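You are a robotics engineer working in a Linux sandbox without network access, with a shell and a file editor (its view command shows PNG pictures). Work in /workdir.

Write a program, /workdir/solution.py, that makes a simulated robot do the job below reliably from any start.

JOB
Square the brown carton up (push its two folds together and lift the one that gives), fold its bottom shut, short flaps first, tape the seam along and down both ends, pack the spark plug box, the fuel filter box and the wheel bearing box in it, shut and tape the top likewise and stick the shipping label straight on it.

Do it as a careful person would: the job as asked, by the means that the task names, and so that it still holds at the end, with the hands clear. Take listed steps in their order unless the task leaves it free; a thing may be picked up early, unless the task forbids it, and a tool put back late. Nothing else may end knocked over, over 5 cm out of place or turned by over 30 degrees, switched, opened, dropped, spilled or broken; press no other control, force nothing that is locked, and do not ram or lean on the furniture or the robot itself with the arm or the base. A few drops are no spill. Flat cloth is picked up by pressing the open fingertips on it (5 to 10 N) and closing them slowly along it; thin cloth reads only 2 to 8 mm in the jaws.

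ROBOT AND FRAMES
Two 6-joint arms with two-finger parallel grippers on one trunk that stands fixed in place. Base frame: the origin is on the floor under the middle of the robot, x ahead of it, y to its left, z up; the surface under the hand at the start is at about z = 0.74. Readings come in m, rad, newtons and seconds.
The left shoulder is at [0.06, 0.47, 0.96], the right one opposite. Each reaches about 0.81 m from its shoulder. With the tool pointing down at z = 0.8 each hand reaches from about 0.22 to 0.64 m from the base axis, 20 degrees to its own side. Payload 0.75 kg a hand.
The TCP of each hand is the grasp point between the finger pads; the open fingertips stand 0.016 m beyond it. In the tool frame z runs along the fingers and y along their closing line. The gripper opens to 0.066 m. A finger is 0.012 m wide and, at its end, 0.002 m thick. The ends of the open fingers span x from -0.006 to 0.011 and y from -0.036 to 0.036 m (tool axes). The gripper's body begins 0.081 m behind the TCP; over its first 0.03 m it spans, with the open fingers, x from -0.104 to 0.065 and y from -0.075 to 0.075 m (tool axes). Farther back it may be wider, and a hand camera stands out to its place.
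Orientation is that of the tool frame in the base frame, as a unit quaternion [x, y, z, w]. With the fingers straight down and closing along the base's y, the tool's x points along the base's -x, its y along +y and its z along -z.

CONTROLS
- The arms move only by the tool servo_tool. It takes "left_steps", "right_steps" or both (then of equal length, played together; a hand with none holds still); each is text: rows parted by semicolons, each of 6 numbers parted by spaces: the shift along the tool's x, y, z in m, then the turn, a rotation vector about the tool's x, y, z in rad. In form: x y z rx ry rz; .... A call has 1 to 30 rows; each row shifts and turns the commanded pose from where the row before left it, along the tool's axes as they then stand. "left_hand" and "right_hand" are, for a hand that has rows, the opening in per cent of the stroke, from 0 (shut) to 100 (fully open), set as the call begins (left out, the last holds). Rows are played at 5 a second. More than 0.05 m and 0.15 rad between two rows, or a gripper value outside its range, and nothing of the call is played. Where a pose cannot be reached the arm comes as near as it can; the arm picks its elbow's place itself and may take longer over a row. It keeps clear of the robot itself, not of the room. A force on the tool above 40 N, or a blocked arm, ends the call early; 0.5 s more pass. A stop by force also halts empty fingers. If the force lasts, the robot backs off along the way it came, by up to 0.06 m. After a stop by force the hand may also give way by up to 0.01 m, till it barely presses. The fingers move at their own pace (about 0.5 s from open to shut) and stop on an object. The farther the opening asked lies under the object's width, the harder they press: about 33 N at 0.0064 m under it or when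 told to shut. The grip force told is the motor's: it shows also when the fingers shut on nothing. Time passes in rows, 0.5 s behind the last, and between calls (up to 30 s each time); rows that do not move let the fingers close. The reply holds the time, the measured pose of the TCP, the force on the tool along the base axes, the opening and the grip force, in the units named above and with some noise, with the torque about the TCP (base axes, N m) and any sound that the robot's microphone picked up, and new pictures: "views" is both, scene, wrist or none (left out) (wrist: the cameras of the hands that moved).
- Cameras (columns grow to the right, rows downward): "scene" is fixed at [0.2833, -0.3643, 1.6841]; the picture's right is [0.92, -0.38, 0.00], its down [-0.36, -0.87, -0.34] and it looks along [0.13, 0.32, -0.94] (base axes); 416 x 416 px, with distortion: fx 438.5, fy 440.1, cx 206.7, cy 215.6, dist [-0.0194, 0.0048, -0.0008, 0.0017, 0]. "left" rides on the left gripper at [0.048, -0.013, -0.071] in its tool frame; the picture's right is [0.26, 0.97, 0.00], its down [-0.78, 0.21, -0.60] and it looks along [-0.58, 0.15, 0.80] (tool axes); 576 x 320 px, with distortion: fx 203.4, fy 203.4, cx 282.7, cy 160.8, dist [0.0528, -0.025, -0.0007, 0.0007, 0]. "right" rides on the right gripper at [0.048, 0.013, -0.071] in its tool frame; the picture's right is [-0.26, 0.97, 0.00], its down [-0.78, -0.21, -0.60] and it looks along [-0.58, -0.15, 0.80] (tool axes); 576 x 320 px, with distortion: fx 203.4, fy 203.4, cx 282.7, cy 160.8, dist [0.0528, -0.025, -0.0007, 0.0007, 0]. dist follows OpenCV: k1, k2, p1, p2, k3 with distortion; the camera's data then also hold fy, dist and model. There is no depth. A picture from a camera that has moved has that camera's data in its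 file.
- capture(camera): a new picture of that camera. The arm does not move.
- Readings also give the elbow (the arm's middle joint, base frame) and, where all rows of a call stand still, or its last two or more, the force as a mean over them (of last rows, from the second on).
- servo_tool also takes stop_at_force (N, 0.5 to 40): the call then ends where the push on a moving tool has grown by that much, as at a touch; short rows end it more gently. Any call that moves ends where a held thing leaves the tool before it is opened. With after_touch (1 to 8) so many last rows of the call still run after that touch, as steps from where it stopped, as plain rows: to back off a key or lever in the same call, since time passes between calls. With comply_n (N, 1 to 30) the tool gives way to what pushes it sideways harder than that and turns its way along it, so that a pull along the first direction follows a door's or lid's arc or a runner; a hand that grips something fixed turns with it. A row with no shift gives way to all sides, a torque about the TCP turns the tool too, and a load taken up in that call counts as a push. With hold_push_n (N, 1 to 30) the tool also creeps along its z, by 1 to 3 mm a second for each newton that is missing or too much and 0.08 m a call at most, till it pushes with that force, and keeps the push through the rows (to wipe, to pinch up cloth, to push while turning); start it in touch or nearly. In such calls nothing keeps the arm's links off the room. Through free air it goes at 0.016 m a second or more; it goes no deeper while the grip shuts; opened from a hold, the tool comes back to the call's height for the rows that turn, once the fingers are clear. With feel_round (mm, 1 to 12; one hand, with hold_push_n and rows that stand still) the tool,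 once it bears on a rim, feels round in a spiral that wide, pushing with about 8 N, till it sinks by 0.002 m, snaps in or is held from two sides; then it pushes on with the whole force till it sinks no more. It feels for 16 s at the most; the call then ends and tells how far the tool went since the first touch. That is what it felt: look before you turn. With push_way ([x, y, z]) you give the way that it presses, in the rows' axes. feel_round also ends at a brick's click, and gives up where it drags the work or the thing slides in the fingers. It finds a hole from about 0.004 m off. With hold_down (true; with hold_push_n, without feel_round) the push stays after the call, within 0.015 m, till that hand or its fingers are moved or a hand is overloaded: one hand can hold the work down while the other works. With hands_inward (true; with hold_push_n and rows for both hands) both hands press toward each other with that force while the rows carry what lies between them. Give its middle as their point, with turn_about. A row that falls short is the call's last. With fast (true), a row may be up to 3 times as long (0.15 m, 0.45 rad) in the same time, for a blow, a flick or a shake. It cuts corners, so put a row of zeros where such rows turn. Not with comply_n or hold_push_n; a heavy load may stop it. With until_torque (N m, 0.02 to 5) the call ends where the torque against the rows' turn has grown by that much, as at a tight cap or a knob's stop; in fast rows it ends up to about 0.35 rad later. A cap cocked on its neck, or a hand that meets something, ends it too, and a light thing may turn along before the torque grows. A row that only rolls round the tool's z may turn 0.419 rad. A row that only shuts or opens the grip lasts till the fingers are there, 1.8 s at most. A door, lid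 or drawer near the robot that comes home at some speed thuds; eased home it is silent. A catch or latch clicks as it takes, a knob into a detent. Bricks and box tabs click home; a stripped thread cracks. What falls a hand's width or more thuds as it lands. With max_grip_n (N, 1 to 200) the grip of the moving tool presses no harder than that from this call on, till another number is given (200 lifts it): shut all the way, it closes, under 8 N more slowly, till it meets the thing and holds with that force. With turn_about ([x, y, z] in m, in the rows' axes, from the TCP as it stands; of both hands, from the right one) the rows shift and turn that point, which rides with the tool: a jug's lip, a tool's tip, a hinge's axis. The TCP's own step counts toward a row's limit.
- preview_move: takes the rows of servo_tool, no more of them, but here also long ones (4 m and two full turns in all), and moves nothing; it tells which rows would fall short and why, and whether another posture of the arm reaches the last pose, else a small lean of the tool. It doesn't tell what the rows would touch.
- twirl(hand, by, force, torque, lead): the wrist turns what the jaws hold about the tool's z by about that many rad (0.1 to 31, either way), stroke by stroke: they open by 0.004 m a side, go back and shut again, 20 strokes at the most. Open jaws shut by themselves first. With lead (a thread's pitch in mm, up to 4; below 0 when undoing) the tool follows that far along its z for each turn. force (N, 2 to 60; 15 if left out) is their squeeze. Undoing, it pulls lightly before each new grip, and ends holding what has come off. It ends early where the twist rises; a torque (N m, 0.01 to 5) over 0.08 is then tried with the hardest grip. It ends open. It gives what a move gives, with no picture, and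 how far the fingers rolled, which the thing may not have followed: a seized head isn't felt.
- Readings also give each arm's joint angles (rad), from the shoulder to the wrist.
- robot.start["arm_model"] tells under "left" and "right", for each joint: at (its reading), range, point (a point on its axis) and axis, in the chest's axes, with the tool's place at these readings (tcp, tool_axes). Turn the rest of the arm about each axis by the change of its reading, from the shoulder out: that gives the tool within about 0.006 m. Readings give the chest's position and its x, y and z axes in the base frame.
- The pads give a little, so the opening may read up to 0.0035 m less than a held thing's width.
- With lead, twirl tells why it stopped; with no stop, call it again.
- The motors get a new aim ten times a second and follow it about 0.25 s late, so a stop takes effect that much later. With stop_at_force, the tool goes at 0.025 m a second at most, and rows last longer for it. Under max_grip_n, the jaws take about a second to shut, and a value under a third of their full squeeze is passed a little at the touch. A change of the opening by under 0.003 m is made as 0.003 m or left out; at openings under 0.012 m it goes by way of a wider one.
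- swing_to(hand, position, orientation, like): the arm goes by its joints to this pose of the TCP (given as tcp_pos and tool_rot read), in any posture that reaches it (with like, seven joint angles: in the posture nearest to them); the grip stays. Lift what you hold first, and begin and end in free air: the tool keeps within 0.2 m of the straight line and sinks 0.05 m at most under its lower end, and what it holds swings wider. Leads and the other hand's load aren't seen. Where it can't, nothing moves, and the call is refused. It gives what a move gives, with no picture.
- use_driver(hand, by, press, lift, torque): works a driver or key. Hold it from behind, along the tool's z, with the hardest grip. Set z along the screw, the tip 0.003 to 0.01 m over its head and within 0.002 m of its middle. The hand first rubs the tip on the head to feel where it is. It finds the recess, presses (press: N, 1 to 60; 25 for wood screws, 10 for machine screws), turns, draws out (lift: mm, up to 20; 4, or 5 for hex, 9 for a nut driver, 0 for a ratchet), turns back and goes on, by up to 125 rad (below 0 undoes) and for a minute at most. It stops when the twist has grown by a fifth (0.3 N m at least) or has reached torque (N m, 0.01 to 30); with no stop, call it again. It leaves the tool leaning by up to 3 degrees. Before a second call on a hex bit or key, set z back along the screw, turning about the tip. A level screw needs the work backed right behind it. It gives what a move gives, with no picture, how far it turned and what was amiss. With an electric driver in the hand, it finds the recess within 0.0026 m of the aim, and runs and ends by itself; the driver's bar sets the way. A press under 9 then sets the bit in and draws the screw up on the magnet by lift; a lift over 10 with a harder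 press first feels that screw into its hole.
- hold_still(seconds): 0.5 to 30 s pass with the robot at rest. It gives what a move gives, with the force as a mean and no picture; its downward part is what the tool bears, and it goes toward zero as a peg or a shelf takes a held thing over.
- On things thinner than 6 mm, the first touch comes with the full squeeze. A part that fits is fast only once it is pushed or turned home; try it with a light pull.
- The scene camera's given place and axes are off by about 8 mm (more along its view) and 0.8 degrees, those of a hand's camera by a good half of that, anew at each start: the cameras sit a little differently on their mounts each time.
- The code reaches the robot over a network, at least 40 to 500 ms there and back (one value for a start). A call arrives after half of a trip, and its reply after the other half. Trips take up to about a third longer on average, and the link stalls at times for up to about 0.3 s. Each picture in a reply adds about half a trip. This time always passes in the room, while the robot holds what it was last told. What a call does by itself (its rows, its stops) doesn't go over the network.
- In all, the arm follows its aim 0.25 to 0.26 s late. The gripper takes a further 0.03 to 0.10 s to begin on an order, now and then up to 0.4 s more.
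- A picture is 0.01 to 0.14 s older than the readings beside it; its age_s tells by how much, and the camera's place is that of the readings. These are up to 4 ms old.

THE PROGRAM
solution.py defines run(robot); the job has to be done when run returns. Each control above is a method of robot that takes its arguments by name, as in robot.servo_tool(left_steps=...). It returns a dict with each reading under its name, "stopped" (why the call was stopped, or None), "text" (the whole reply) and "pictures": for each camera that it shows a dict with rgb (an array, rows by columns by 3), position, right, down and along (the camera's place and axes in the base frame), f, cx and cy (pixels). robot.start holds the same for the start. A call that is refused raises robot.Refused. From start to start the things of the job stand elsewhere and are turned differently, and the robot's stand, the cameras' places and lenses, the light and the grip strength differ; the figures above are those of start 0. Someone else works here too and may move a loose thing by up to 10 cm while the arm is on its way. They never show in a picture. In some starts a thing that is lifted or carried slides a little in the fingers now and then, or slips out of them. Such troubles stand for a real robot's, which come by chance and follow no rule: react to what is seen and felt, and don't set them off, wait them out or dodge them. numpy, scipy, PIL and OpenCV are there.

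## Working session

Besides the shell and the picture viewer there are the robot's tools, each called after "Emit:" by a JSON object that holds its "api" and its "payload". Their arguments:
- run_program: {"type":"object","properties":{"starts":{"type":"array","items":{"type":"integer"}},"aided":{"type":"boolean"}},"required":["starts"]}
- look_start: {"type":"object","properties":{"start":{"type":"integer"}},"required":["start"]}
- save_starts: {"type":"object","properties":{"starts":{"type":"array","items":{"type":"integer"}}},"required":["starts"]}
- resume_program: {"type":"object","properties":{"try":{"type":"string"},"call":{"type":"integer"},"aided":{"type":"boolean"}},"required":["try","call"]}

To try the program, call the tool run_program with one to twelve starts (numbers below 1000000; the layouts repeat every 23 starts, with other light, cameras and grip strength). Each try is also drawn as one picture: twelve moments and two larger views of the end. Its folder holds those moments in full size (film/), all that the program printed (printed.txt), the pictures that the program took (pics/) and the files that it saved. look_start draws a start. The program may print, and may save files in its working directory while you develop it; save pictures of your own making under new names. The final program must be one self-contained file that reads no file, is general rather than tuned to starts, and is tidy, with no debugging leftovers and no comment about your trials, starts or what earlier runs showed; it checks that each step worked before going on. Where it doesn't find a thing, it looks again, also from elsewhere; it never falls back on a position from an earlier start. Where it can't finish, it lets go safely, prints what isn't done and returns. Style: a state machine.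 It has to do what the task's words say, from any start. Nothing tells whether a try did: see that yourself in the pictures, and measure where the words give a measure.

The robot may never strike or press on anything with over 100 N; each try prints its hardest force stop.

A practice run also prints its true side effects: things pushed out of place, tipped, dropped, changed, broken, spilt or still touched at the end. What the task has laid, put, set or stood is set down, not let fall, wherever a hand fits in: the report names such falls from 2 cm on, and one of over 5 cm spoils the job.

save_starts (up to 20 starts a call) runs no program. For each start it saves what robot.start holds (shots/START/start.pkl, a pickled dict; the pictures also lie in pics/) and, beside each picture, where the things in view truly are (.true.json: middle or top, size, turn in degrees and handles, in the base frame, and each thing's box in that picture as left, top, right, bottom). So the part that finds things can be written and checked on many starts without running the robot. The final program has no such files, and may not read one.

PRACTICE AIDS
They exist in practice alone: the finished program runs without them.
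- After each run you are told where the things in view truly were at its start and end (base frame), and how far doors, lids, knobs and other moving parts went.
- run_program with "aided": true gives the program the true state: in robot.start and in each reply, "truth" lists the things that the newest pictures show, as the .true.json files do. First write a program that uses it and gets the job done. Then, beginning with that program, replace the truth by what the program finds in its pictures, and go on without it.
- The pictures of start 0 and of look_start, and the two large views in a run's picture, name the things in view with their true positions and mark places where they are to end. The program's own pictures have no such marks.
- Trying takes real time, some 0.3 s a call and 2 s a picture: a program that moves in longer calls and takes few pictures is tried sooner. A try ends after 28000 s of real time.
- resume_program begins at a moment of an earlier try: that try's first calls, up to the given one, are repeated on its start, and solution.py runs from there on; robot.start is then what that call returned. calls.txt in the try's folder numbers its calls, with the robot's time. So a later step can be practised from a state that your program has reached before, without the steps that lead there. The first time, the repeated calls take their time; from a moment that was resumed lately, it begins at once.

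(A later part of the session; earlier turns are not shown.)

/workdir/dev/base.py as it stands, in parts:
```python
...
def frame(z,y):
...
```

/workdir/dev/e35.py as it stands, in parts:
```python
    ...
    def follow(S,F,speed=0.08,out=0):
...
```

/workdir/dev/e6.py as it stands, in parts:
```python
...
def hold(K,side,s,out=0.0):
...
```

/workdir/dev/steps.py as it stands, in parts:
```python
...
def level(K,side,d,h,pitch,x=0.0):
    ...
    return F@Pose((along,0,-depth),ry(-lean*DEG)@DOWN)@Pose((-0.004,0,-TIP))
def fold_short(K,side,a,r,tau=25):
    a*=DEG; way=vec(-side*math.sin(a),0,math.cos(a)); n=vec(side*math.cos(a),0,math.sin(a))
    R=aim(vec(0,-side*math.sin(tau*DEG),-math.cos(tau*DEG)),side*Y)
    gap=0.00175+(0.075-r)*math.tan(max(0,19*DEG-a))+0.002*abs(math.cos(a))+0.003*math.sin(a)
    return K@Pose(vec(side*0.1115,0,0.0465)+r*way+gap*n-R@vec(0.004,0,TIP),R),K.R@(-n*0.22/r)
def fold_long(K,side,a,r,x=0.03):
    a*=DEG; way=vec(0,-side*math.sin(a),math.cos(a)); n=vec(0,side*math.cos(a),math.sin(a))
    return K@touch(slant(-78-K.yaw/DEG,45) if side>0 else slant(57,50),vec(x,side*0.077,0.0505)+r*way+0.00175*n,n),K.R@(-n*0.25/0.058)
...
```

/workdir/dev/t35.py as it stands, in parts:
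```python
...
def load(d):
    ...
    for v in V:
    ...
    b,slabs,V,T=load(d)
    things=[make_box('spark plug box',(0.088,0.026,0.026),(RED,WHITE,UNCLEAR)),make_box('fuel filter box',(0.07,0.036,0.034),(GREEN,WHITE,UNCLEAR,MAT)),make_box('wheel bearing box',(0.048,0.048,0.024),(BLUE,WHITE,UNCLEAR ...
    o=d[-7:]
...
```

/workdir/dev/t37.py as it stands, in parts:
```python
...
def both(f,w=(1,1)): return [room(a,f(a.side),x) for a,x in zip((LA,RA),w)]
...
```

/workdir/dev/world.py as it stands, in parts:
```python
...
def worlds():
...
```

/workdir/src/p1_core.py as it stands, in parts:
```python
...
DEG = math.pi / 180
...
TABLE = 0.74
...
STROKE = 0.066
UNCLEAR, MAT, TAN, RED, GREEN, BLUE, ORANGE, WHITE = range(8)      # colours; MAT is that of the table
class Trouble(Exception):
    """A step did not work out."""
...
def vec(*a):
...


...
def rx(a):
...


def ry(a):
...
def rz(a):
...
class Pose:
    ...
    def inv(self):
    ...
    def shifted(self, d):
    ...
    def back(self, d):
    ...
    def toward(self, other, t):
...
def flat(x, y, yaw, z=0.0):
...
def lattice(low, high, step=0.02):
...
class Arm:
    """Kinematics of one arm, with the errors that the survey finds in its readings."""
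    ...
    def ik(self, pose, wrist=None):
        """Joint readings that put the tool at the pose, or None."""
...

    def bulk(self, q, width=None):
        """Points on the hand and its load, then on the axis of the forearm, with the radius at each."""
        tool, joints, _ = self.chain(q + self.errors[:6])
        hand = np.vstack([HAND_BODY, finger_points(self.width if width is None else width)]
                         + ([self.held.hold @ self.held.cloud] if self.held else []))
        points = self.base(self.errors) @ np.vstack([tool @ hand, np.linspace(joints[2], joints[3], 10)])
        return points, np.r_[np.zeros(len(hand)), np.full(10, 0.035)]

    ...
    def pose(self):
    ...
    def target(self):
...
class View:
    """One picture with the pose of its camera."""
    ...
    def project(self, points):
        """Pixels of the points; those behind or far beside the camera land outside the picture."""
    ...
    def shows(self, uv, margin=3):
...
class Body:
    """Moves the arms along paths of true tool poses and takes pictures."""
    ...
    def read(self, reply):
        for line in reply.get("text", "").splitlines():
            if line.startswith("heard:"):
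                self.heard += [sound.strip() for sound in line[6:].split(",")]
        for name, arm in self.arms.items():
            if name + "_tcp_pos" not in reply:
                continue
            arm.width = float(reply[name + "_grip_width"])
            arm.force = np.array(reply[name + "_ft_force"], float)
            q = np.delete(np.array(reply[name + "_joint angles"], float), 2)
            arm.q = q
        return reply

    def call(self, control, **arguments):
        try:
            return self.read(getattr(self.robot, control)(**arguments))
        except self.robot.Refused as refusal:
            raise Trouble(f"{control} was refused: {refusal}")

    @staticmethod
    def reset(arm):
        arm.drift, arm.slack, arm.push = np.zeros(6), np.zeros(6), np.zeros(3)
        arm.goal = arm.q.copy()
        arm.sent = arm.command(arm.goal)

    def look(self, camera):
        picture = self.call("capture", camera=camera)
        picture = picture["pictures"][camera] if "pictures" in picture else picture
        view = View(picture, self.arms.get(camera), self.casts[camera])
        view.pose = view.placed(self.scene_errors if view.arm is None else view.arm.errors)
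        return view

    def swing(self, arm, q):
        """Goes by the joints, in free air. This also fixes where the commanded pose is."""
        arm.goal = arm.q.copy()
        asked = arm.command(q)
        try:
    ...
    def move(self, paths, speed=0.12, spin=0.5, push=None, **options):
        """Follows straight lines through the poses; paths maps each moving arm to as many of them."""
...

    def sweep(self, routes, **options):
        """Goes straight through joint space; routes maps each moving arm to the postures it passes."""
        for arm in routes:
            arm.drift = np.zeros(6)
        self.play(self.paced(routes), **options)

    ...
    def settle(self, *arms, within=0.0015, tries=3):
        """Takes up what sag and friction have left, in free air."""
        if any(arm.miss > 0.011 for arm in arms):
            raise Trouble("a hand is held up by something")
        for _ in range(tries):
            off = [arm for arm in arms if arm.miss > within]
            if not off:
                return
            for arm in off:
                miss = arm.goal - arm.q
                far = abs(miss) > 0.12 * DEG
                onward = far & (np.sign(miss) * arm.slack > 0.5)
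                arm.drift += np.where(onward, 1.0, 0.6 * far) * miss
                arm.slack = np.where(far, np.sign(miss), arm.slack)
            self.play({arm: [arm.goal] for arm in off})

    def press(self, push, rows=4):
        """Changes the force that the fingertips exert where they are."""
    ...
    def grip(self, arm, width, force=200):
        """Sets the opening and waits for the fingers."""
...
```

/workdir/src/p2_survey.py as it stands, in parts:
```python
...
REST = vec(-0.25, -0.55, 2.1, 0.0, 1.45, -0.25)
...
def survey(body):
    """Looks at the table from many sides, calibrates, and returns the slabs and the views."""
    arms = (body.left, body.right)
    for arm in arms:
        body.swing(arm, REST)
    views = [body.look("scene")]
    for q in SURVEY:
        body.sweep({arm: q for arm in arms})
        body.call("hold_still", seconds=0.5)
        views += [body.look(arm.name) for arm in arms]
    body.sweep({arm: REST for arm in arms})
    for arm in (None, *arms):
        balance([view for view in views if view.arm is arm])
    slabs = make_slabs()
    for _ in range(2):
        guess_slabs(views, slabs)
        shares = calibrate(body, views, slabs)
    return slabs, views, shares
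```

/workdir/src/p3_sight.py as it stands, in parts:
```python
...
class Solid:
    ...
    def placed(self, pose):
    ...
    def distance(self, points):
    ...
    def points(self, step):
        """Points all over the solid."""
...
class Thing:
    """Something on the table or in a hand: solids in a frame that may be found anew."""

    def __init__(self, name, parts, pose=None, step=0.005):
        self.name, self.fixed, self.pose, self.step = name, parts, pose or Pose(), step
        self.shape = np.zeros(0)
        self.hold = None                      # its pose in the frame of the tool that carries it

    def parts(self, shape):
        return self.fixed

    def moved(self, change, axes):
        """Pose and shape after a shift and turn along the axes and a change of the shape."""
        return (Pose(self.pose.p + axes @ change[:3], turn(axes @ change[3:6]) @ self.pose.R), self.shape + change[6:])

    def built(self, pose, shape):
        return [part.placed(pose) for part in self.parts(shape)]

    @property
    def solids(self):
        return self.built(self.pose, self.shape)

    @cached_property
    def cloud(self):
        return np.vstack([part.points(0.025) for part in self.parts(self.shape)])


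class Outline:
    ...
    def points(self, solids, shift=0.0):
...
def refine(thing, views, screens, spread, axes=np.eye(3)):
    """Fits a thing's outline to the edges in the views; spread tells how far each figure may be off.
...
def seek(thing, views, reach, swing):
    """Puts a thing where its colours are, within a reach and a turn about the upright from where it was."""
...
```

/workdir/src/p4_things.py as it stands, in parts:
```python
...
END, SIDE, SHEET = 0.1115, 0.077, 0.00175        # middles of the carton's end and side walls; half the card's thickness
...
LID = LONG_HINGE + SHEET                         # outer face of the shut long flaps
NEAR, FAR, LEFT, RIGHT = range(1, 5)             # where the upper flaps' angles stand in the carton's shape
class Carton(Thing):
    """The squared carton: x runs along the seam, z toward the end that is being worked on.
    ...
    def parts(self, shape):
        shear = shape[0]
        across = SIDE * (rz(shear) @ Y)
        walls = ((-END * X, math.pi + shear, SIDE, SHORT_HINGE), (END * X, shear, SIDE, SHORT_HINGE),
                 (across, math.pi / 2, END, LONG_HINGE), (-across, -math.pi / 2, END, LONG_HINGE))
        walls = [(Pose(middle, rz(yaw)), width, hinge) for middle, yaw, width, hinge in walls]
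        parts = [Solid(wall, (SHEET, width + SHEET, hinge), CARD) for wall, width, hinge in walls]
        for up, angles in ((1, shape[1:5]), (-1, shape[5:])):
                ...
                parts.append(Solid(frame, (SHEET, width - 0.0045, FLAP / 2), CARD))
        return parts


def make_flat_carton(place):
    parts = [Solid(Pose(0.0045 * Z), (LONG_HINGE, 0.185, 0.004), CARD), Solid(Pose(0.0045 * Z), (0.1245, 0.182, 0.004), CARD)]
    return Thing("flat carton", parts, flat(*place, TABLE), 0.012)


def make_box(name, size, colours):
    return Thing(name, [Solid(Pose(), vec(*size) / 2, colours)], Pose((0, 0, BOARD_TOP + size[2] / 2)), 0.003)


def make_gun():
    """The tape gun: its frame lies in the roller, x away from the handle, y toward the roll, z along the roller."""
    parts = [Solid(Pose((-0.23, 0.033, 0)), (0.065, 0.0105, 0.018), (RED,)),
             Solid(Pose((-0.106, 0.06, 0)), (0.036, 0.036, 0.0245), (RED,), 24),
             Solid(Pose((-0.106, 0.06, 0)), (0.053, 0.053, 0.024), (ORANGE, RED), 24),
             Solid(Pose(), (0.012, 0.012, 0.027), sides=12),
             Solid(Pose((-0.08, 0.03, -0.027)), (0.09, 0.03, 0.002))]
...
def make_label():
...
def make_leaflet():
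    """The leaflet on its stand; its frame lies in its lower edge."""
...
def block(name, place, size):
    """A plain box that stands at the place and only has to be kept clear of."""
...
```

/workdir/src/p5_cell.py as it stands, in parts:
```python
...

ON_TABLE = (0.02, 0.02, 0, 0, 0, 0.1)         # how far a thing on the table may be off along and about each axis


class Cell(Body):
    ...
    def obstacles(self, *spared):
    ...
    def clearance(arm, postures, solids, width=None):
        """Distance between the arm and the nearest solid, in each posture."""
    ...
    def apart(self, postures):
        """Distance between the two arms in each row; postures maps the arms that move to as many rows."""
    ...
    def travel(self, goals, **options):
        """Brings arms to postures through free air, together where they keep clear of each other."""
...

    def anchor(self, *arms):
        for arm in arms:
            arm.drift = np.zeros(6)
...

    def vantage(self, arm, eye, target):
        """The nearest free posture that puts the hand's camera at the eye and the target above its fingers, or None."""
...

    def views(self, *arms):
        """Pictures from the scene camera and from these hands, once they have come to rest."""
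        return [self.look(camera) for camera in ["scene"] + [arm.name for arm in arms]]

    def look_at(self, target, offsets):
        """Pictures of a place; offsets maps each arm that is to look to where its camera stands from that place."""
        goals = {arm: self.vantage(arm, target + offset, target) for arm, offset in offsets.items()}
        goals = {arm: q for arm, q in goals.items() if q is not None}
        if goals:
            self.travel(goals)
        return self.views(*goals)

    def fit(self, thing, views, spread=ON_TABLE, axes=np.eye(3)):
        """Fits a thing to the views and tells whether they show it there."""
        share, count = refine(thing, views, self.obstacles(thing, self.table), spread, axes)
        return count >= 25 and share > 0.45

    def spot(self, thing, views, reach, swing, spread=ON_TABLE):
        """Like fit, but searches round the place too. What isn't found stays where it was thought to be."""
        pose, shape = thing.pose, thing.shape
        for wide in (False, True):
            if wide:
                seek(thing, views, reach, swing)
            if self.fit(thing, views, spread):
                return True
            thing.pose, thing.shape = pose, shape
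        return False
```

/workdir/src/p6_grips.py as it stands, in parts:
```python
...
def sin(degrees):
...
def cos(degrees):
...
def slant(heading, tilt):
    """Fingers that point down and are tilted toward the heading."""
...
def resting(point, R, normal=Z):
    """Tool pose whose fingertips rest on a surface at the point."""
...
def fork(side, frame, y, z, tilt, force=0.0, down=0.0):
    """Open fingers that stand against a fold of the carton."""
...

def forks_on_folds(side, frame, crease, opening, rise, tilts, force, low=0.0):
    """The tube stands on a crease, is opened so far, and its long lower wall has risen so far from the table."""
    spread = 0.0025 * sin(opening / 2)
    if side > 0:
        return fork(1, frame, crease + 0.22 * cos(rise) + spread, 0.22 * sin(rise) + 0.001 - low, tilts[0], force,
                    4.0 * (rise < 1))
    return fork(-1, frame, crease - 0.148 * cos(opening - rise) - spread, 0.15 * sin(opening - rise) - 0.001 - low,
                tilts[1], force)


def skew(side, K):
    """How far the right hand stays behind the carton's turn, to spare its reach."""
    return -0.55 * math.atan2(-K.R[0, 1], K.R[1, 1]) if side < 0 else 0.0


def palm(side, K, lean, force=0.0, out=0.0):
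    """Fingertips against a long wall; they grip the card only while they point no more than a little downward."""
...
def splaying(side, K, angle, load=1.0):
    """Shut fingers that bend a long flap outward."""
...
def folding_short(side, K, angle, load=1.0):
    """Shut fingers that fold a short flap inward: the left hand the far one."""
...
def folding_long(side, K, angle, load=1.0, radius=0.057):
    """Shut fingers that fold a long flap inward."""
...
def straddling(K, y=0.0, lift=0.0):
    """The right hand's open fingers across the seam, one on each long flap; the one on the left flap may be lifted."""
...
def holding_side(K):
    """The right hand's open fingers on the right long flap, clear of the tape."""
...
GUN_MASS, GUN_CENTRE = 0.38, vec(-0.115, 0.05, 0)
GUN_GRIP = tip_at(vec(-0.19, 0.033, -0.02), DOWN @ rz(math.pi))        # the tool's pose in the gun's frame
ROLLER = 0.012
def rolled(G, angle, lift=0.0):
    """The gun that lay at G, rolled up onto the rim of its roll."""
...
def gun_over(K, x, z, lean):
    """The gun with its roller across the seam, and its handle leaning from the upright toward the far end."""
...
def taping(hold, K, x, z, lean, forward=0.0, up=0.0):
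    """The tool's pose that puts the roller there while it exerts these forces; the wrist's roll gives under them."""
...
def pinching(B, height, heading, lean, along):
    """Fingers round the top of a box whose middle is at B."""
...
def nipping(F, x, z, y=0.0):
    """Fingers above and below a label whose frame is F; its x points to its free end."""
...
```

```bash
cd /workdir && python3 - <<'E'
s=open('src/p6_grips.py').read()
s=s.replace("-0.55 * math.atan2","-0.7 * math.atan2")
s=s.replace('''def forks_on_folds(side, frame, crease, opening, rise, tilts, force, low=0.0):
    """The tube stands on a crease, is opened so far, and its long lower wall has risen so far from the table."""
    spread = 0.0025 * sin(opening / 2)
    if side > 0:
        return fork(1, frame, crease + 0.22 * cos(rise) + spread, 0.22 * sin(rise) + 0.001 - low, tilts[0], force,
                    4.0 * (rise < 1))
    return fork(-1, frame, crease - 0.148 * cos(opening - rise) - spread, 0.15 * sin(opening - rise) - 0.001 - low,
                tilts[1], force)
''','''def forks_on_folds(side, frame, opening, rise, crease, left_tilt, right_tilt, force, low):
    """The tube stands on a crease, is opened so far, and its long lower wall has risen so far from the table."""
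    spread, lifted = 0.0025 * sin(opening / 2), opening - rise
    if side > 0:
        return fork(1, frame, crease + 0.22 * cos(rise) + spread, 0.22 * sin(rise) + 0.001 - low, left_tilt, force,
                    4.0 * (rise < 1))
    return fork(-1, frame, crease - 0.148 * cos(lifted) - spread, max(0.15 * sin(lifted) - 0.001 - low, 0.011),
                right_tilt, force)


def dragging(side, frame, lift=0.0, force=0.0):
    """Open fingers on top of the flat carton."""
    return frame @ resting(vec(0, side * 0.11, 0.007 + lift), slant(-90 * side, 15)), -force * Z
''')
open('src/p6_grips.py','w').write(s)

s=open('src/p4_things.py').read()
s=s.replace('''        return parts


def make_flat''','''        return parts

    def stood(self, place, pitch):
        """Its pose when it is tipped about its y by the pitch and just touches the table at the place."""
        R = place.R @ ry(pitch * DEG)
        depth = -min((part.points(1.0) @ R[2]).min() for part in self.parts(self.shape))
        return Pose((*place.p[:2], TABLE + depth), R)


def make_tube(crease):
    """The opened carton as it springs back while it lies on an end wall that starts from this crease."""
    rise = 74 * DEG
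    tube = Carton(crease @ Pose(END * (rx(rise) @ Y) - SIDE * Y + SHEET * Z, rx(rise - 90 * DEG) @ ry(-90 * DEG)))
    tube.shape[0] = rise - 90 * DEG
    return tube


def make_flat''')
open('src/p4_things.py','w').write(s)

s=open('src/p1_core.py').read()
s=s.replace('''    def bulk(self''','''    def posture(self, pose, wrist):
        if self.room(pose, wrist) < 0:
            raise Trouble(f"the {self.name} arm cannot reach {pose.p.round(3)}")
        return self.ik(pose, wrist)

    def bulk(self''')
s=s.replace('''            q = np.delete(np.array(reply[name + "_joint angles"], float), 2)
            arm.q = q
''','''            arm.q = np.delete(np.array(reply[name + "_joint angles"], float), 2)
''')
s=s.replace('''    def sweep(self''','''    def follow(self, arms, grip, stations, **options):
        """Moves through the poses, and exerts the forces, that grip gives for an arm's side and each station."""
        plans = {arm: [grip(arm.side, *station) for station in stations] for arm in arms}
        self.move({arm: [pose for pose, _ in plan] for arm, plan in plans.items()},
                  push={arm: [force for _, force in plan] for arm, plan in plans.items()}, **options)

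    @staticmethod
    def expect(arms, within, trouble):
        """Checks that the hands have got to where they were sent."""
        if any(arm.miss > within for arm in arms):
            raise Trouble(trouble)

    def pause(self, seconds):
        self.call("hold_still", seconds=seconds)

    def sweep(self''')
s=s.replace('''        if any(arm.miss > 0.011 for arm in arms):
            raise Trouble("a hand is held up by something")
''','''        self.expect(arms, 0.011, "a hand is held up by something")
''')
open('src/p1_core.py','w').write(s)
s=open('src/p2_survey.py').read()
s=s.replace('body.call("hold_still", seconds=0.5)','body.pause(0.5)')
open('src/p2_survey.py','w').write(s)

s=open('src/p5_cell.py').read()
a=s.index('    def views(self')
s=s[:a]+'''    def views(self, *arms):
        """Pictures from the scene camera and from these hands."""
        return [self.look(camera) for camera in ["scene"] + [arm.name for arm in arms]]

    def look_at(self, target, offset, arms):
        """Pictures of a place; the offset tells where the left camera stands from it, and is mirrored for the right."""
        goals = {arm: self.vantage(arm, target + np.multiply(offset, (1, arm.side, 1)), target) for arm in arms}
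        goals = {arm: q for arm, q in goals.items() if q is not None}
        if goals:
            self.travel(goals)
        return self.views(*goals)

    def fit(self, thing, views, spread=None, axes=np.eye(3)):
        """Fits a thing to the views and tells whether they show it there. If not, it stays as it was thought to be."""
        before = thing.pose, thing.shape
        share, count = refine(thing, views, self.obstacles(thing, self.table), spread or thing.spread, axes)
        if count >= 25 and share > 0.45:
            return True
        thing.pose, thing.shape = before
        return False

    def spot(self, thing, views, reach, swing):
        """Searches the views for a thing, round the place where it was thought to be."""
        before = thing.pose
        seek(thing, views, reach, swing)
        if self.fit(thing, views):
            return True
        thing.pose = before
        return False

    def find(self, thing, arms, reach=0.13, swing=0.7):
        """Looks at a thing, from one side after the other until it is found. Returns the views that show it."""
        for offset in EYES_FAR if thing.step > 0.006 else EYES_NEAR:
            views = self.look_at(thing.middle, offset, arms)
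            if self.fit(thing, views) or self.spot(thing, views, reach, swing):
                return views
        raise Trouble(f"the {thing.name} was not found")

    def approach(self, thing, poses, wrist, **options):
        """Brings hands to poses that hang on where a thing is, and follows it if it has been moved meanwhile."""
        for _ in range(4):
            goals = {arm: arm.posture(pose, wrist) for arm, pose in poses().items()}
            self.travel(goals, **options)
            self.anchor(*goals)
            self.settle(*goals)
            before = thing.pose
            if not self.fit(thing, self.views(*goals)):
                self.find(thing, list(goals))
            elif before.gap(thing.pose) < (0.008, 0.08):
                return
        raise Trouble(f"the {thing.name} is not where it was seen")
'''
s=s.replace('''ON_TABLE = (0.02, 0.02, 0, 0, 0, 0.1)         # how far a thing on the table may be off along and about each axis
''','''EYES_FAR = ((-0.10, 0.26, 0.22), (0.06, 0.27, 0.22), (-0.2, 0.14, 0.25))
EYES_NEAR = ((-0.07, -0.03, 0.17), (0.03, -0.08, 0.18), (-0.12, 0.06, 0.24))
''')
s=s.replace("elif before.gap(thing.pose) < (0.008, 0.08):","elif np.less(before.gap(thing.pose), (0.008, 0.08)).all():")
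open('src/p5_cell.py','w').write(s)

s=open('src/p3_sight.py').read()
s=s.replace('''    """Something on the table or in a hand: solids in a frame that may be found anew."""
''','''    """Something on the table or in a hand: solids in a frame that may be found anew."""

    spread = (0.02, 0.02, 0, 0, 0, 0.1)       # how far it may be off along and about each axis, then in its shape
''')
s=s.replace('''    @cached_property
    def cloud''','''    @property
    def middle(self):
        return np.mean([solid.frame.p for solid in self.solids], axis=0)

    @cached_property
    def cloud''')
open('src/p3_sight.py','w').write(s)
E
cat > src/p7_carton.py <<'E'


# ---------------------------------------------------------------- squaring, turning and folding the carton

LANE = flat(0.43, 0.025, 0, TABLE)                # where the carton is opened and tumbled
WORK = {"bottom": flat(0.40, 0.02, 30 * DEG, TABLE), "top": flat(0.42, -0.025, 43 * DEG, TABLE)}
STANDING_SPREAD = (0.02, 0.02, 0, 0, 0, 0.1, 0.02, 0.2, 0.2, 0.2, 0.2)
LYING_SPREAD = (0.02, 0.02, 0.003, 0.08, 0, 0.1, 0.08)

# Stations of forks_on_folds. The tube is opened well past square, as it springs back, and then rolled onto an end wall.
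OPENING = np.array([(8, 0, -0.035, 16, 8, 24, 0), (14, 0, -0.035, 16, 8, 16, 0), (22, 0, -0.035, 16, 8, 10, 0),
                    (30, 0, -0.035, 17, 8, 7, 0), (45, 4, -0.044, 22, 8, 4, 0), (60, 11, -0.052, 27, 8, 3, 0),
                    (90, 22, -0.09, 36, 8, 3, 0), (115, 35, -0.11, 44, 12, 3, 0), (130, 41, -0.12, 50, 16, 3, 0),
                    (140, 45, -0.13, 54, 20, 3, 0), (120, 45, -0.097, 45, 28, 2, 0.003),
                    (105, 50, -0.047, 35, 32, 1.5, 0.006), (95, 58, 0.003, 30, 38, 1, 0.008),
                    (88, 70, 0.043, 28, 42, 0.5, 0.008), (84, 81, 0.068, 28, 42, 0, 0.008)])
FORK_TRIES = ((8, 0.002, 24), (4, 0.001, 30), (12, 0.002, 34))       # tilt and height of the right fingers, push
SQUEEZE, LIFT = 14.0, 0.015


class Folder(Cell):
    """The states that work on the carton itself. Each returns the name of the next."""

    blank = carton = None
    end = "bottom"
    attempt = 0                                   # how often the present state has failed

    def fork_room(self, place):
        """How much room the hands have at the folds of a flat carton that lies at the place."""
        solids, gaps = self.obstacles(self.blank, self.table), []
        for arm in self.both:
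            poses = [fork(arm.side, place, arm.side * 0.193, 0, 12 + 4 * arm.side)[0],
                     forks_on_folds(arm.side, place, *OPENING[4])[0]]
            if min(arm.room(pose, 1) for pose in poses) < 0.15:
                return -1.0
            gaps += [self.clearance(arm, [arm.ik(pose, 1) for pose in poses], solids, STROKE).min()]
        return min(gaps)

    def best_place(self):
        """The place near by that leaves most room at the folds, and that the flat carton can be slid to."""
        now, outline = self.blank.pose, lattice((-0.126, -0.185, 0.003), (0.126, 0.185, 0.003))
        solids = self.obstacles(self.blank, self.table)

        def gaps(place):
            return np.array([solid.distance((place @ outline) * (1, 1, 0) + solid.frame.p[2] * Z).min() for solid in solids])

        def worth(place):
            shift, swing = now.gap(place)
            return min(self.fork_room(place), 0.016) - 0.03 * shift - 0.004 * swing - 0.02 * abs(place.p[0] - 0.45)

        allowed = np.minimum(gaps(now) - 0.001, 0.003)
        places = [flat(x, y, yaw * DEG, TABLE) for x in (0.42, 0.45, 0.48)
                  for y in now.p[1] + np.arange(-0.06, 0.061, 0.006) for yaw in range(-20, 21, 5)]
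        for place in sorted(places, key=worth, reverse=True):
            if all((gaps(now.toward(place, t)) > allowed).all() for t in (0.25, 0.5, 0.75, 1)):
                return place
        return now

    def make_room(self):
        """Slides the flat carton along the table if the fingers cannot get behind both of its folds."""
        blank, hands = self.blank, self.both
        if self.fork_room(blank.pose) > 0.005:
            return "square"
        self.approach(blank, lambda: {arm: dragging(arm.side, blank.pose, 0.05)[0] for arm in hands}, 1,
                      left_hand=100, right_hand=100)
        start, goal = blank.pose, self.best_place()
        self.follow(hands, dragging, [(start, 0.01)], speed=0.08)
        self.follow(hands, dragging, [(start,)], speed=0.02)
        self.press({arm: -9 * Z for arm in hands})
        self.follow(hands, dragging, [(start.toward(goal, t), 0, 9) for t in (0.25, 0.5, 0.75, 1)], speed=0.04, spin=0.2)
        self.press({arm: 0 * Z for arm in hands})
        self.follow(hands, dragging, [(goal, 0.05)], speed=0.08)
        blank.pose = goal
        self.find(blank, hands)
        return "make_room"

    def square(self):
        """Pushes the two folds together, lifts the right one, and leaves the opened tube on an end wall."""
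        blank, hands = self.blank, self.both
        tilt, height, push = FORK_TRIES[self.attempt % len(FORK_TRIES)]

        def beside(side, out, up, force=0.0):
            if side > 0:
                return fork(1, blank.pose, out, up if not force else 0, 16, force, force / 5)
            return fork(-1, blank.pose, -out, max(up, height), tilt, force)

        self.approach(blank, lambda: {arm: beside(arm.side, 0.193, 0.05)[0] for arm in hands}, 1,
                      left_hand=100, right_hand=100)
        if self.fork_room(blank.pose) < 0.002:
            return "make_room"
        self.follow(hands, beside, [(0.193, 0.015)], speed=0.08)
        self.settle(*hands)
        self.follow(hands, beside, [(0.191, 0)], speed=0.03)
        self.settle(self.right, within=0.0007)
        self.follow(hands, beside, [(0.1835, 0)], speed=0.02)
        self.press({arm: beside(arm.side, 0.1835, 0, push)[1] for arm in hands})
        self.expect(hands, 0.009, "the fingers slid over a fold of the flat carton")
        self.follow(hands, beside, [(0.1835, height + up, push) for up in (0.004, 0.008, 0.014)], speed=0.01)
        self.expect(hands, 0.009, "the fold was not lifted")
        start, stations = blank.pose, np.column_stack([OPENING, np.interp(range(len(OPENING)), (4, 8), (0, 1))])
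        for first, last in ((0, 3), (3, 5), (5, 9), (9, 14)):
            fine = np.vstack([np.linspace(stations[i], stations[i + 1], 3, endpoint=False) for i in range(first, last)]
                             + [stations[last]])
            self.follow(hands, forks_on_folds, [(start.toward(LANE, s[-1]), *s[:-1]) for s in fine],
                        speed=0.04 if last < 6 else 0.06)
            self.expect(hands, 0.012, "the carton did not open between the hands")
        self.move({self.left: [self.left.target.shifted(d) for d in (0.03 * Y, vec(0, 0.09, 0.03))],
                   self.right: [self.right.target.shifted(d) for d in (vec(0, -0.02, 0.01), vec(0, -0.06, 0.15))]}, speed=0.08)
        self.carton = make_tube(LANE @ Pose((OPENING[-1, 2] - 0.01) * Y))
        self.carton.spread = LYING_SPREAD
        self.things[self.things.index(blank)] = self.carton
        self.find(self.carton, hands)
        return "stand_up"

    def footing(self):
        """Where the carton is on the table; for a lying one that leans, where it will be once it is squared."""
        K = self.carton.pose
        middle = K.p - 0.75 * END * K.R[2, 0] * K.R[:, 0]
        return flat(*middle[:2], math.atan2(-K.R[0, 1], K.R[1, 1]), TABLE)

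    def carry(self, pitch, stops, lean):
        """Takes the carton between the hands as it lies at the pitch, and tips and turns it through the stops.

        Each stop is a place and a pitch. The lean turns the fingers about the line between the hands.
        """
        carton, hands = self.carton, self.both
        above = 0.032 * (self.end == "top")
        wide = 0.025 + END * abs(math.sin(carton.shape[0])) * (pitch != 0)

        def holding(side, place, pitch, lift=0.0, force=0.0, out=0.0):
            return palm(side, carton.stood(place, pitch).shifted(lift * Z) @ Pose(above * Z), lean, force, out)

        self.approach(carton, lambda: {arm: holding(arm.side, self.footing(), pitch, out=wide + 0.01)[0] for arm in hands},
                      -1, left_hand=100, right_hand=0)
        start = (self.footing(), pitch)
        carton.shape[0] = 0
        self.follow(hands, holding, [start], speed=0.03)
        self.press({arm: holding(arm.side, *start, 0, SQUEEZE)[1] for arm in hands})
        self.expect(hands, 0.012, "the carton is not between the hands")
        self.follow(hands, holding, [(*start, LIFT, SQUEEZE)], speed=0.04)
        for (a, first), (b, last) in zip([start, *stops], stops):
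            self.follow(hands, holding, [(a.toward(b, t), first + t * (last - first), LIFT, SQUEEZE)
                                         for t in np.linspace(0.1, 1, 10)], speed=0.08, spin=0.4)
            carton.pose = carton.stood(b, last)
            self.expect(hands, 0.012, "the carton slipped from between the hands")
        self.follow(hands, holding, [(*stops[-1], -0.001, SQUEEZE)], speed=0.02)
        self.press({arm: 0 * Z for arm in hands})
        self.follow(hands, holding, [(*stops[-1], 0, 0, 0.03)], speed=0.03)

    def stand_up(self):
        """Stands the lying carton up, with the end that points toward the robot on top."""
        self.carry(-90, [(LANE, -10), (WORK[self.end], 0)], 15)
        self.carton.spread = STANDING_SPREAD
        self.find(self.carton, self.both)
        return "place"

    def place(self):
        """Sets the standing carton right if it is not square or not where the arms can work on it."""
        shift, swing = self.footing().gap(WORK[self.end])
        if shift < 0.012 and swing < 4 * DEG and abs(self.carton.shape[0]) < 3 * DEG:
            return "splay"
        self.carry(0, [(WORK[self.end], 0)], 0)
        self.find(self.carton, self.both)
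        return "place"

    def lay_down(self):
        """Tips the carton, whose bottom is taped, away from the robot, so that its top points toward it."""
        carton = self.carton
        self.carry(0, [(LANE, 10), (LANE, 90)], -15)
        carton.pose, carton.spread = carton.stood(LANE, 90) @ Pose(R=ry(math.pi)), LYING_SPREAD
        carton.shape = np.r_[np.zeros(5), np.full(4, 90 * DEG)]
        self.end = "top"
        self.find(carton, self.both)
        return "stand_up"

    def flaps(self, *which):
        return self.carton.shape[list(which)] / DEG

    def bend(self, grip, stations, speed=0.04, within=0.011):
        """Leads both hands along the arcs of two flaps."""
        self.follow(self.both, grip, [(self.carton.pose, *np.atleast_1d(station)) for station in stations], speed=speed)
        self.expect(self.both, within, "a flap does not give")

    def rise(self, height):
        self.move({arm: arm.target.shifted(height * Z) for arm in self.both})

    def splay(self):
        """Bends the long flaps outward, so that the hands have room over the opening."""
        carton, hands = self.carton, self.both
        self.approach(carton, lambda: {arm: splaying(arm.side, carton.pose, -3)[0].shifted(0.045 * Z) for arm in hands}, 1,
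                      left_hand=0, right_hand=0)
        self.bend(splaying, [(-3, 0)], 0.06)
        self.settle(*hands)
        self.bend(splaying, (5, 15, 30, 45, 60, 75, 90, 105, 115))
        self.pause(2)
        self.bend(splaying, [(angle, 0) for angle in (90, 65, 45, 25)], 0.06)
        self.rise(0.06)
        carton.shape[[LEFT, RIGHT]] = -62 * DEG
        self.find(carton, hands)
        if self.flaps(LEFT, RIGHT).max() > -45:
            raise Trouble("the long flaps did not stay open")
        return "fold_short" if self.end == "bottom" else "pack"

    def fold_short(self):
        """Folds both short flaps deep into the carton, so that they spring back no farther than level."""
        carton, hands = self.carton, self.both
        self.approach(carton, lambda: {arm: folding_short(arm.side, carton.pose, -10)[0].shifted(0.045 * Z) for arm in hands},
                      1, left_hand=0, right_hand=0)
        self.bend(folding_short, [(-10, 0)], 0.08)
        self.settle(*hands)
        for angles in ((0, 15, 30, 45, 60), (75, 90, 105), (120, 135, 146, 156)):
            self.bend(folding_short, angles)
        self.pause(2.5)
        self.bend(folding_short, [(angle, 0) for angle in (120, 90, 55)], 0.05)
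        self.rise(0.04)
        carton.shape[[NEAR, FAR]] = 88 * DEG
        self.find(carton, hands)
        if self.flaps(NEAR, FAR).min() < 76:
            raise Trouble("the short flaps did not stay down")
        return "fold_long"

    def fold_long(self):
        """Folds the long flaps over the short ones and leaves the right hand on both."""
        carton, (left, right) = self.carton, self.both
        first = self.flaps(LEFT, RIGHT).min() - 20
        self.approach(carton, lambda: {arm: folding_long(arm.side, carton.pose, first, 0, 0.097)[0].shifted(0.075 * Z)
                                       for arm in self.both}, 1, left_hand=0, right_hand=0)
        self.bend(folding_long, [(first, 0, 0.097)], 0.1)
        self.settle(left, right)
        self.bend(folding_long, [(first + 7, 0.3, 0.06), *np.linspace(first + 22, 90, 9)], within=0.012)
        K = carton.pose
        carton.shape[1:5] = 90 * DEG
        self.move({right: straddling(K, -0.015, 0.008)}, speed=0.005, right_hand=100)
        self.move({right: [straddling(K, -0.003, 0.008), straddling(K)]}, speed=0.02)
        self.press({right: -18 * Z, left: 0 * Z})
        self.move({left: left.target.back(0.1).shifted(0.05 * Z)}, left_hand=100)
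        self.expect([right], 0.009, "the long flaps are not down")
        self.find(carton, [left])
        if self.flaps(LEFT, RIGHT).min() < 80:
            raise Trouble("a long flap got away from the fingers")
        return "fetch_gun"
E
cat > src/p8_job.py <<'E'


# ---------------------------------------------------------------- taping

GUN_HOLD = (Pose(0.007 * Z) @ GUN_GRIP).inv()     # the gun's pose in the tool frame once it hangs in the fingers
WALL, TOP, LEG = END + SHEET + ROLLER, LID + ROLLER, 0.01      # the roller's middle on an end, on top, at the tape's ends


class Taper(Folder):
    """The states that use the tape gun. The right hand holds the long flaps down meanwhile."""

    gun = gun_place = None

    def fetch_gun(self):
        """Takes the gun by its handle and rolls it up on the rim of its roll, where the fingers can bear it."""
        gun, left = self.gun, self.left

        def grasp():
            return (rolled(gun.pose, 7) @ GUN_GRIP).shifted(-0.005 * Z)

        self.find(gun, [left], swing=math.pi)
        self.approach(gun, lambda: {left: grasp().back(0.07)}, -1, left_hand=70)
        self.move({left: grasp()}, speed=0.05)
        self.settle(left)
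        self.grip(left, 0)
        self.pause(0.5)
        if not 0.016 < left.width < 0.028:
            raise Trouble("the handle of the tape gun is not in the fingers")
        self.gun_place = gun.pose
        self.move({left: [rolled(gun.pose, angle, 0.001) @ GUN_GRIP for angle in range(15, 86, 10)]},
                  speed=0.06, spin=0.4, push={left: 1.5 * Z})
        self.take(left, gun, GUN_HOLD)
        left.load, left.probe = (GUN_MASS, gun.hold @ GUN_CENTRE), gun.hold.p
        self.move({left: rolled(gun.pose, 85, 0.1) @ gun.hold.inv()}, speed=0.06, push={left: 0 * Z})
        return "tape"

    def roll(self, *stations, speed=0.035):
        """Leads the roller through stations: place along the seam, height, lean, and push forward and upward."""
        self.follow([self.left], lambda _, *station: taping(self.gun.hold, self.carton.pose, *station), stations,
                    speed=speed, spin=0.35)

    def tape(self):
        """Lays one strip up the near end, along the seam and down the far end, and cuts it."""
        K, left, right = self.carton.pose, self.left, self.right
        way = (gun_over(flat(0.5, 0.36, 0), 0, 0.92, -40), gun_over(flat(0.36, 0.2, 25 * DEG), 0, K.p[2] + 0.14, -35),
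               gun_over(K, -0.14, 0.12, -38))
        self.move({left: [pose @ self.gun.hold.inv() for pose in way]})
        self.roll((-WALL - 0.012, LEG, -40), speed=0.06)
        self.settle(left)
        self.heard = []
        self.roll((-WALL, LEG, -40), (-WALL, LEG, -40, 5), speed=0.015)
        self.roll((-WALL, LEG + 0.005, -40, 5, 1), (-WALL, 0.05, -40, 5, 1))
        if "rip" not in self.heard:
            raise Trouble("the tape did not stick to the near end")
        self.roll((-WALL, 0.062, -38, 2, 1), (-0.123, 0.074, -32, 0, 1), (-0.106, 0.072, -18, 0.5, 0), speed=0.025)
        self.roll((-0.106, TOP, -15), (-0.106, TOP, -15, 0, -11), speed=0.015)
        self.roll((-0.1, TOP, -15, 1, -11), (-0.088, TOP, -15, 1, -11))
        self.press({right: 0 * Z})
        self.move({right: [right.target.back(0.05).shifted(0.02 * Z), holding_side(K).back(0.04)]})
        self.move({right: holding_side(K)}, speed=0.04)
        self.press({right: -20 * Z})
        self.roll((0, TOP, -8, 1, -10), (0.06, TOP, 0, 1, -9), (0.104, TOP, 20, 1, -6))
        self.roll((0.125, 0.064, 25, 1, 0), (0.1335, 0.052, 35, 0, -1), (0.1335, 0.044, 55, 0, -1), (0.13, 0.038, 72, 0, -0.5),
                  (WALL, 0.038, 72), (WALL, 0.038, 72, -7.5, 0), speed=0.02)
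        self.roll((WALL, 0.033, 72, -7.5, -1), (WALL, LEG, 72, -7.5, -1), speed=0.02)
        for lean in range(50, 13, -6):
            self.roll((WALL, LEG, lean, -3, -0.5))
            if "snap" in self.heard:
                break
        self.roll((WALL + 0.025, LEG + 0.003, lean + 5))
        self.roll((0.17, 0.09, 35), speed=0.1)
        return "return_gun"

    def return_gun(self):
        """Lays the gun down where it lay, and takes the right hand off the carton."""
        gun, left, right = self.gun, self.left, self.right
        tool = gun.hold.inv()
        self.move({left: [gun_over(flat(0.5, 0.36, 10 * DEG), 0, 0.92, -30) @ tool,
                          rolled(self.gun_place, 85, 0.1) @ tool, rolled(self.gun_place, 85, 0.015) @ tool]})
        self.settle(left)
        self.move({left: rolled(self.gun_place, 85) @ tool}, speed=0.03)
        left.load = (0.4 * GUN_MASS, left.load[1])
        self.move({left: [rolled(self.gun_place, angle) @ tool for angle in range(75, 4, -10)]}, speed=0.06, spin=0.4)
        self.leave(left, self.gun_place)
        self.grip(left, 0.046)
        self.move({left: left.target.back(0.1)}, speed=0.08)
        self.press({right: 0 * Z})
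        self.move({right: right.target.back(0.04).shifted(0.03 * Z)})
        return "check_seam"

    def check_seam(self):
        self.find(self.carton, self.both)
        if self.flaps(LEFT, RIGHT).min() < 80:
            raise Trouble("the tape does not hold the flaps")
        return "lay_down" if self.end == "bottom" else "fetch_label"


# ---------------------------------------------------------------- packing and labelling

FLOOR = -0.0448
# Size and colours of each box; its place in the carton; the lean of the fingers, and how far along the box they grip.
SPARES = {"spark plug box": ((0.088, 0.026, 0.026), (RED, WHITE, UNCLEAR), (0.024, 0.014), 10, -0.01),
          "fuel filter box": ((0.07, 0.036, 0.034), (GREEN, WHITE, UNCLEAR, MAT), (0.02, -0.026), 10, -0.004),
          "wheel bearing box": ((0.048, 0.048, 0.024), (BLUE, WHITE, UNCLEAR), (-0.046, 0), 0, 0.008)}
LABEL_Y = -0.03


class Job(Taper):
    """The state machine."""

    label = None

    def take_stock(self):
        """Calibrates the arms and cameras, and finds everything on the table."""
        (blank, gun_board, spares), views, _ = survey(self)
        self.blank, self.gun, self.label = make_flat_carton(blank.place), make_gun(), make_label()
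        self.boxes = [make_box(name, *spare[:2]) for name, spare in SPARES.items()]
        leaflet = make_leaflet()
        self.things += [block("board", flat(*slab.place, TABLE), (*slab.size, 0.006)) for slab in (gun_board, spares)]
        self.things += [self.blank, block("tub", flat(0.7, -0.62, 0, TABLE), (0.5, 0.4, 0.11))]
        wanted = [(leaflet, (0.68, 0), 0.12, 0.1), (self.gun, gun_board.place, 0.2, math.pi)]
        wanted += [(thing, spares.place, 0.2, math.pi / 2) for thing in (self.label, *self.boxes)]
        for thing, near, reach, swing in wanted:
            thing.pose.p[:2] = near[:2]
            showing = [view for view in views if view.shows(view.project(thing.pose.p + 0.03 * Z))[0]]
            if not self.spot(thing, showing, reach, swing):
                self.find(thing, [self.left if near[1] > 0 else self.right], reach, swing)
            self.things.append(thing)
        label = self.label
        if (label.pose.p[:2] - spares.place[:2]) @ label.pose.R[:2, 0] < 0:
            label.pose = label.pose @ Pose(R=rz(math.pi))
        self.feeder = block("feeder", label.pose @ Pose((0.026, 0, -0.0755)), (0.118, 0.12, 0.075))
        self.things.append(self.feeder)
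        return "make_room"

    def best_pinch(self, box):
        """The tool's pose in the frame of a box that leaves the hand most room to pick it up."""
        (length, width, height), _, _, lean, along = SPARES[box.name]
        right, solids = self.right, self.obstacles(box, self.table)

        def worth(pinch):
            poses = [(box.pose @ pinch).shifted(up * Z) for up in (0, 0.03, 0.07)]
            room = min(right.room(pose, 1) for pose in poses)
            if room < 0.1:
                return -1.0
            postures = [right.ik(pose, 1) for pose in poses]
            gap = min(self.clearance(right, postures, solids, width + 0.02).min(), 0.012)
            return gap + 0.004 * min(room, 0.4) - 0.001 * abs(postures[0][5])

        headings = range(0, 360, 90 if length == width else 180)
        return max((pinching(Pose(), height, heading, lean, along) for heading in headings), key=worth)

    def pack(self):
        """Sets the next box down on the carton's floor."""
        if not self.boxes:
            return "fold_short"
        box, right, carton = self.boxes[0], self.right, self.carton
        (_, width, height), _, (x, y), lean, along = SPARES[box.name]
        self.find(box, [right], swing=math.pi / 2)
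        self.approach(box, lambda: {right: (box.pose @ self.best_pinch(box)).shifted(0.045 * Z)}, 1,
                      right_hand=min(100, 100 * (width + 0.02) / STROKE))
        pinch = self.best_pinch(box)
        self.move({right: box.pose @ pinch}, speed=0.05)
        self.settle(right)
        self.grip(right, 0, 12)
        self.pause(0.7)
        if abs(right.width - width) > 0.006:
            raise Trouble(f"the {box.name} is not in the fingers")
        self.take(right, box, pinching(Pose(), height, 0, lean, along).inv())
        self.move({right: right.target.shifted(0.04 * Z)}, speed=0.05)
        spot = carton.pose @ Pose((x, y, FLOOR + height / 2 + 0.002))
        over = carton.pose @ Pose((x / 2 - 0.02, y / 2 - 0.01, 0.11 + height / 2))
        tool = box.hold.inv()
        self.travel({right: right.posture(over @ tool, 1)})
        self.anchor(right)
        self.move({right: [spot.shifted(up * Z) @ tool for up in (0.09, 0.02)]}, speed=0.07)
        self.settle(right)
        self.move({right: spot @ tool}, speed=0.03)
        self.leave(right, spot)
        self.grip(right, right.width + 0.009, 12)
        self.move({right: [spot.shifted(0.09 * Z) @ tool, over @ tool]}, speed=0.08)
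        self.boxes.pop(0)
        return "pack"

    def fetch_label(self):
        """Nips the end of the label that stands out from the feeder, and peels it off."""
        label, right = self.label, self.right
        self.find(label, [right])
        self.approach(label, lambda: {right: nipping(label.pose, -0.085, 0.004)}, -1, right_hand=40, max_grip_n=200)
        F = label.pose
        self.move({right: [nipping(F, -0.07, 0), nipping(F, -0.043, 0)]}, speed=0.04)
        self.settle(right, within=0.001)
        self.grip(right, 0)
        self.pause(0.7)
        self.move({right: [nipping(F, x, z) for x, z in ((-0.052, 0.008), (-0.08, 0.025), (-0.13, 0.06), (-0.16, 0.1))]},
                  speed=0.03)
        self.things.remove(label)
        return "stick_label"

    def stick_label(self):
        """Lowers the label onto the top, free end first, and dabs it down with the left hand."""
        K, left, right = self.carton.pose, self.left, self.right

        def dab(x, y, up=0.0):
            return K @ resting(vec(x, LABEL_Y + y, LID + 0.0005 + up), slant(-90, 35))

        self.move({right: [nipping(K, -0.09, LID + 0.12, LABEL_Y - 0.05), nipping(K, -0.024, LID + 0.07, LABEL_Y)]})
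        self.settle(right)
        self.move({right: [nipping(K, x, LID + z, LABEL_Y)
                           for x, z in ((-0.024, 0.054), (-0.033, 0.04), (-0.039, 0.025), (-0.042, 0.01))]}, speed=0.025)
        self.travel({left: left.posture(dab(0.02, 0, 0.05), 1)}, left_hand=55)
        self.anchor(left)
        self.move({left: dab(0.02, 0, 0.012)})
        self.move({left: dab(0.02, 0)}, speed=0.02)
        self.press({left: -8 * Z})
        self.grip(right, 0.008)
        self.move({right: nipping(K, -0.062, LID + 0.008, LABEL_Y)}, speed=0.02)
        self.move({right: nipping(K, -0.1, LID + 0.04, LABEL_Y)}, speed=0.04)
        self.travel({right: REST})
        for x, y in ((-0.03, 0), (-0.03, 0.024), (-0.03, -0.024), (0.03, -0.024), (0.03, 0.024)):
            self.press({left: 0 * Z}, 2)
            self.move({left: [left.target.shifted(0.015 * Z), dab(x, y, 0.015)]}, speed=0.06)
            self.move({left: dab(x, y)}, speed=0.025)
            self.press({left: -8 * Z})
        self.press({left: 0 * Z}, 2)
        self.move({left: left.target.shifted(0.05 * Z)})
        self.label.pose = K @ Pose((0, LABEL_Y, LID + 0.0005))
        self.find(self.label, self.both)
        return "finish"

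    def finish(self):
        self.travel({arm: REST for arm in self.both})
E
python3 - <<'E'
s=open('/workdir/src/p5_cell.py').read()
s=s.replace('''    def anchor(self''','''    @staticmethod
    def take(arm, thing, hold):
        arm.held, thing.hold = thing, hold

    @staticmethod
    def leave(arm, place):
        arm.held.pose, arm.held.hold = place, None
        arm.held, arm.load, arm.probe = None, Arm.load, Arm.probe

    def anchor(self''')
open('/workdir/src/p5_cell.py','w').write(s)
E
cat > dev/load.py <<'E'
import glob,pickle,json,time,os,sys
for _f in sorted(glob.glob('/workdir/src/p*.py')): exec(compile(open(_f).read(),_f,'exec'))
np.set_printoptions(precision=4,suppress=True,linewidth=170)
def readlog(d):
    out=[]
    with open(d+'/log.pkl','rb') as f:
        while True:
            try: e=pickle.load(f); out.append({**(out[-1] if out else {}),**e})
            except EOFError: return out
class Fake:
    class Refused(Exception): pass
    def __init__(s,start): s.start=start
def logviews(d,body=None):
    L=readlog(d); body=body or Body(Fake(L[0])); V=[]
    for e in L:
        body.read(e)
        if 'arms' in e:
            for h,a in e['arms'].items(): body.arms[h].errors=a['errors']
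            body.scene_errors=e['scene_errors']
        for c,p in e['pics'].items():
            v=View({**p,'rgb':cv2.imread(d+'/'+p['file'])[...,::-1].copy()},body.arms.get(c),body.casts[c]); v.file=p['file']; v.e=e
            v.pose=v.placed(body.scene_errors if v.arm is None else v.arm.errors); V.append(v)
    return body,V
E
cat > dev/dryjob.py <<'E'
"""python3 dev/dryjob.py starts... : kinematic dry run of the whole job with a collision audit"""
import sys; sys.path.insert(0,'/workdir/dev')
import load, traceback
from load import *
WD=pickle.load(open('/workdir/dev/worlds.pkl','rb'))
class Robot:
    class Refused(Exception): pass
class Dry(Job):
    def call(s,control,**kw):
        s.t+=0.8+0.2*max([kw[k].count(';')+1 for k in kw if k.endswith('_steps')] or [0])+kw.get('seconds',0)
        for h,a in s.arms.items():
            a.q=a.goal.copy()
            if h+'_hand' in kw: a.width=kw[h+'_hand']*STROKE/100
        s.heard+=['rip']
        if s.state=='fetch_gun' and kw.get('left_hand')==0: s.left.width=0.022
        if s.state=='pack' and kw.get('right_hand')==0: s.right.width=SPARES[s.boxes[0].name][0][1]
        return {}
    def look(s,camera): s.pics+=1; s.t+=0.3
    def fit(s,*a,**k): return True
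    def play(s,joints,push=None,**o):
        for a,Q in joints.items():
            w=o.get(a.name+'_hand'); 
            for t in s.things:
                if t.hold: continue
                if t.name in ('carton','flat carton') and s.state in ('square','stand_up','lay_down','place','make_room') and not s.free: continue
                d=s.clearance(a,Q,t.solids).min(); k=(s.state,a.name[0],t.name+'*'*s.free)
                if d<s.audit.get(k,0.012): s.audit[k]=d
            r=min(min(*(q-a.LIMITS[:,0]),*(a.LIMITS[:,1]-q)) for q in Q); k=(s.state,a.name[0],'room')
            if r/DEG/1000<s.audit.get(k,0.008): s.audit[k]=r/DEG/1000
        d=s.apart(joints).min(); k=(s.state,'','apart')
        if d<s.audit.get(k,0.025): s.audit[k]=d
        Job.play(s,joints,push,**o)
    def sweep(s,*a,**k): s.free=1; Job.sweep(s,*a,**k); s.free=0
def world(n):
    b,st,_=pickle.load(open('/workdir/runs/077_start%d/cal.pkl'%n,'rb')); e=readlog('/workdir/runs/077_start%d'%n)[-1]; r=Robot(); r.start=e
    j=Dry(r); j.t=j.pics=j.free=0; j.audit={}; w=WD[n]
    for h,a in j.arms.items(): a.errors=b.arms[h].errors; a.seat=b.arms[h].seat; a.q=REST.copy(); j.reset(a)
    load.survey=lambda body:(st.slabs,[],0)
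    def spot(t,*a):
        t.pose=Pose(*w[{'spark plug box':'red','fuel filter box':'green','wheel bearing box':'blue'}.get(t.name,t.name)]); return True
    j.spot=spot; return j
def dry(n):
    j=world(n); j.state='take_stock'; t0=time.time(); seq=[]
    try:
        while j.state and len(seq)<40:
            seq.append(j.state); j.state=getattr(j,j.state)()
    except Trouble as e: print(n,'TROUBLE',j.state,j.end,e,[l.strip() for l in traceback.format_exc().splitlines() if 'p7' in l or 'p8' in l][-1][-40:])
    return j,seq,time.time()-t0
if __name__=='__main__':
    A={}
    for n in map(int,sys.argv[1:]):
        j,seq,t=dry(n); print(n,'t %.0f pics %d cpu %.0f'%(j.t,j.pics,t),'drags',seq.count('make_room')-1)
        for k,d in j.audit.items():
            if d<A.get(k,(1,))[0]: A[k]=(d,n)
    o={}
    for (s,a,t),(d,n) in A.items(): o.setdefault(s,[]).append('%s:%s %.0f(%d)'%(a,t,d*1000,n))
    for s in o: print(s,'; '.join(o[s]))
E
python3 dev/dryjob.py 0
```

```text
0 t 665 pics 234 cpu 71 drags 38
make_room l:table 7(0); r:table 7(0)
```

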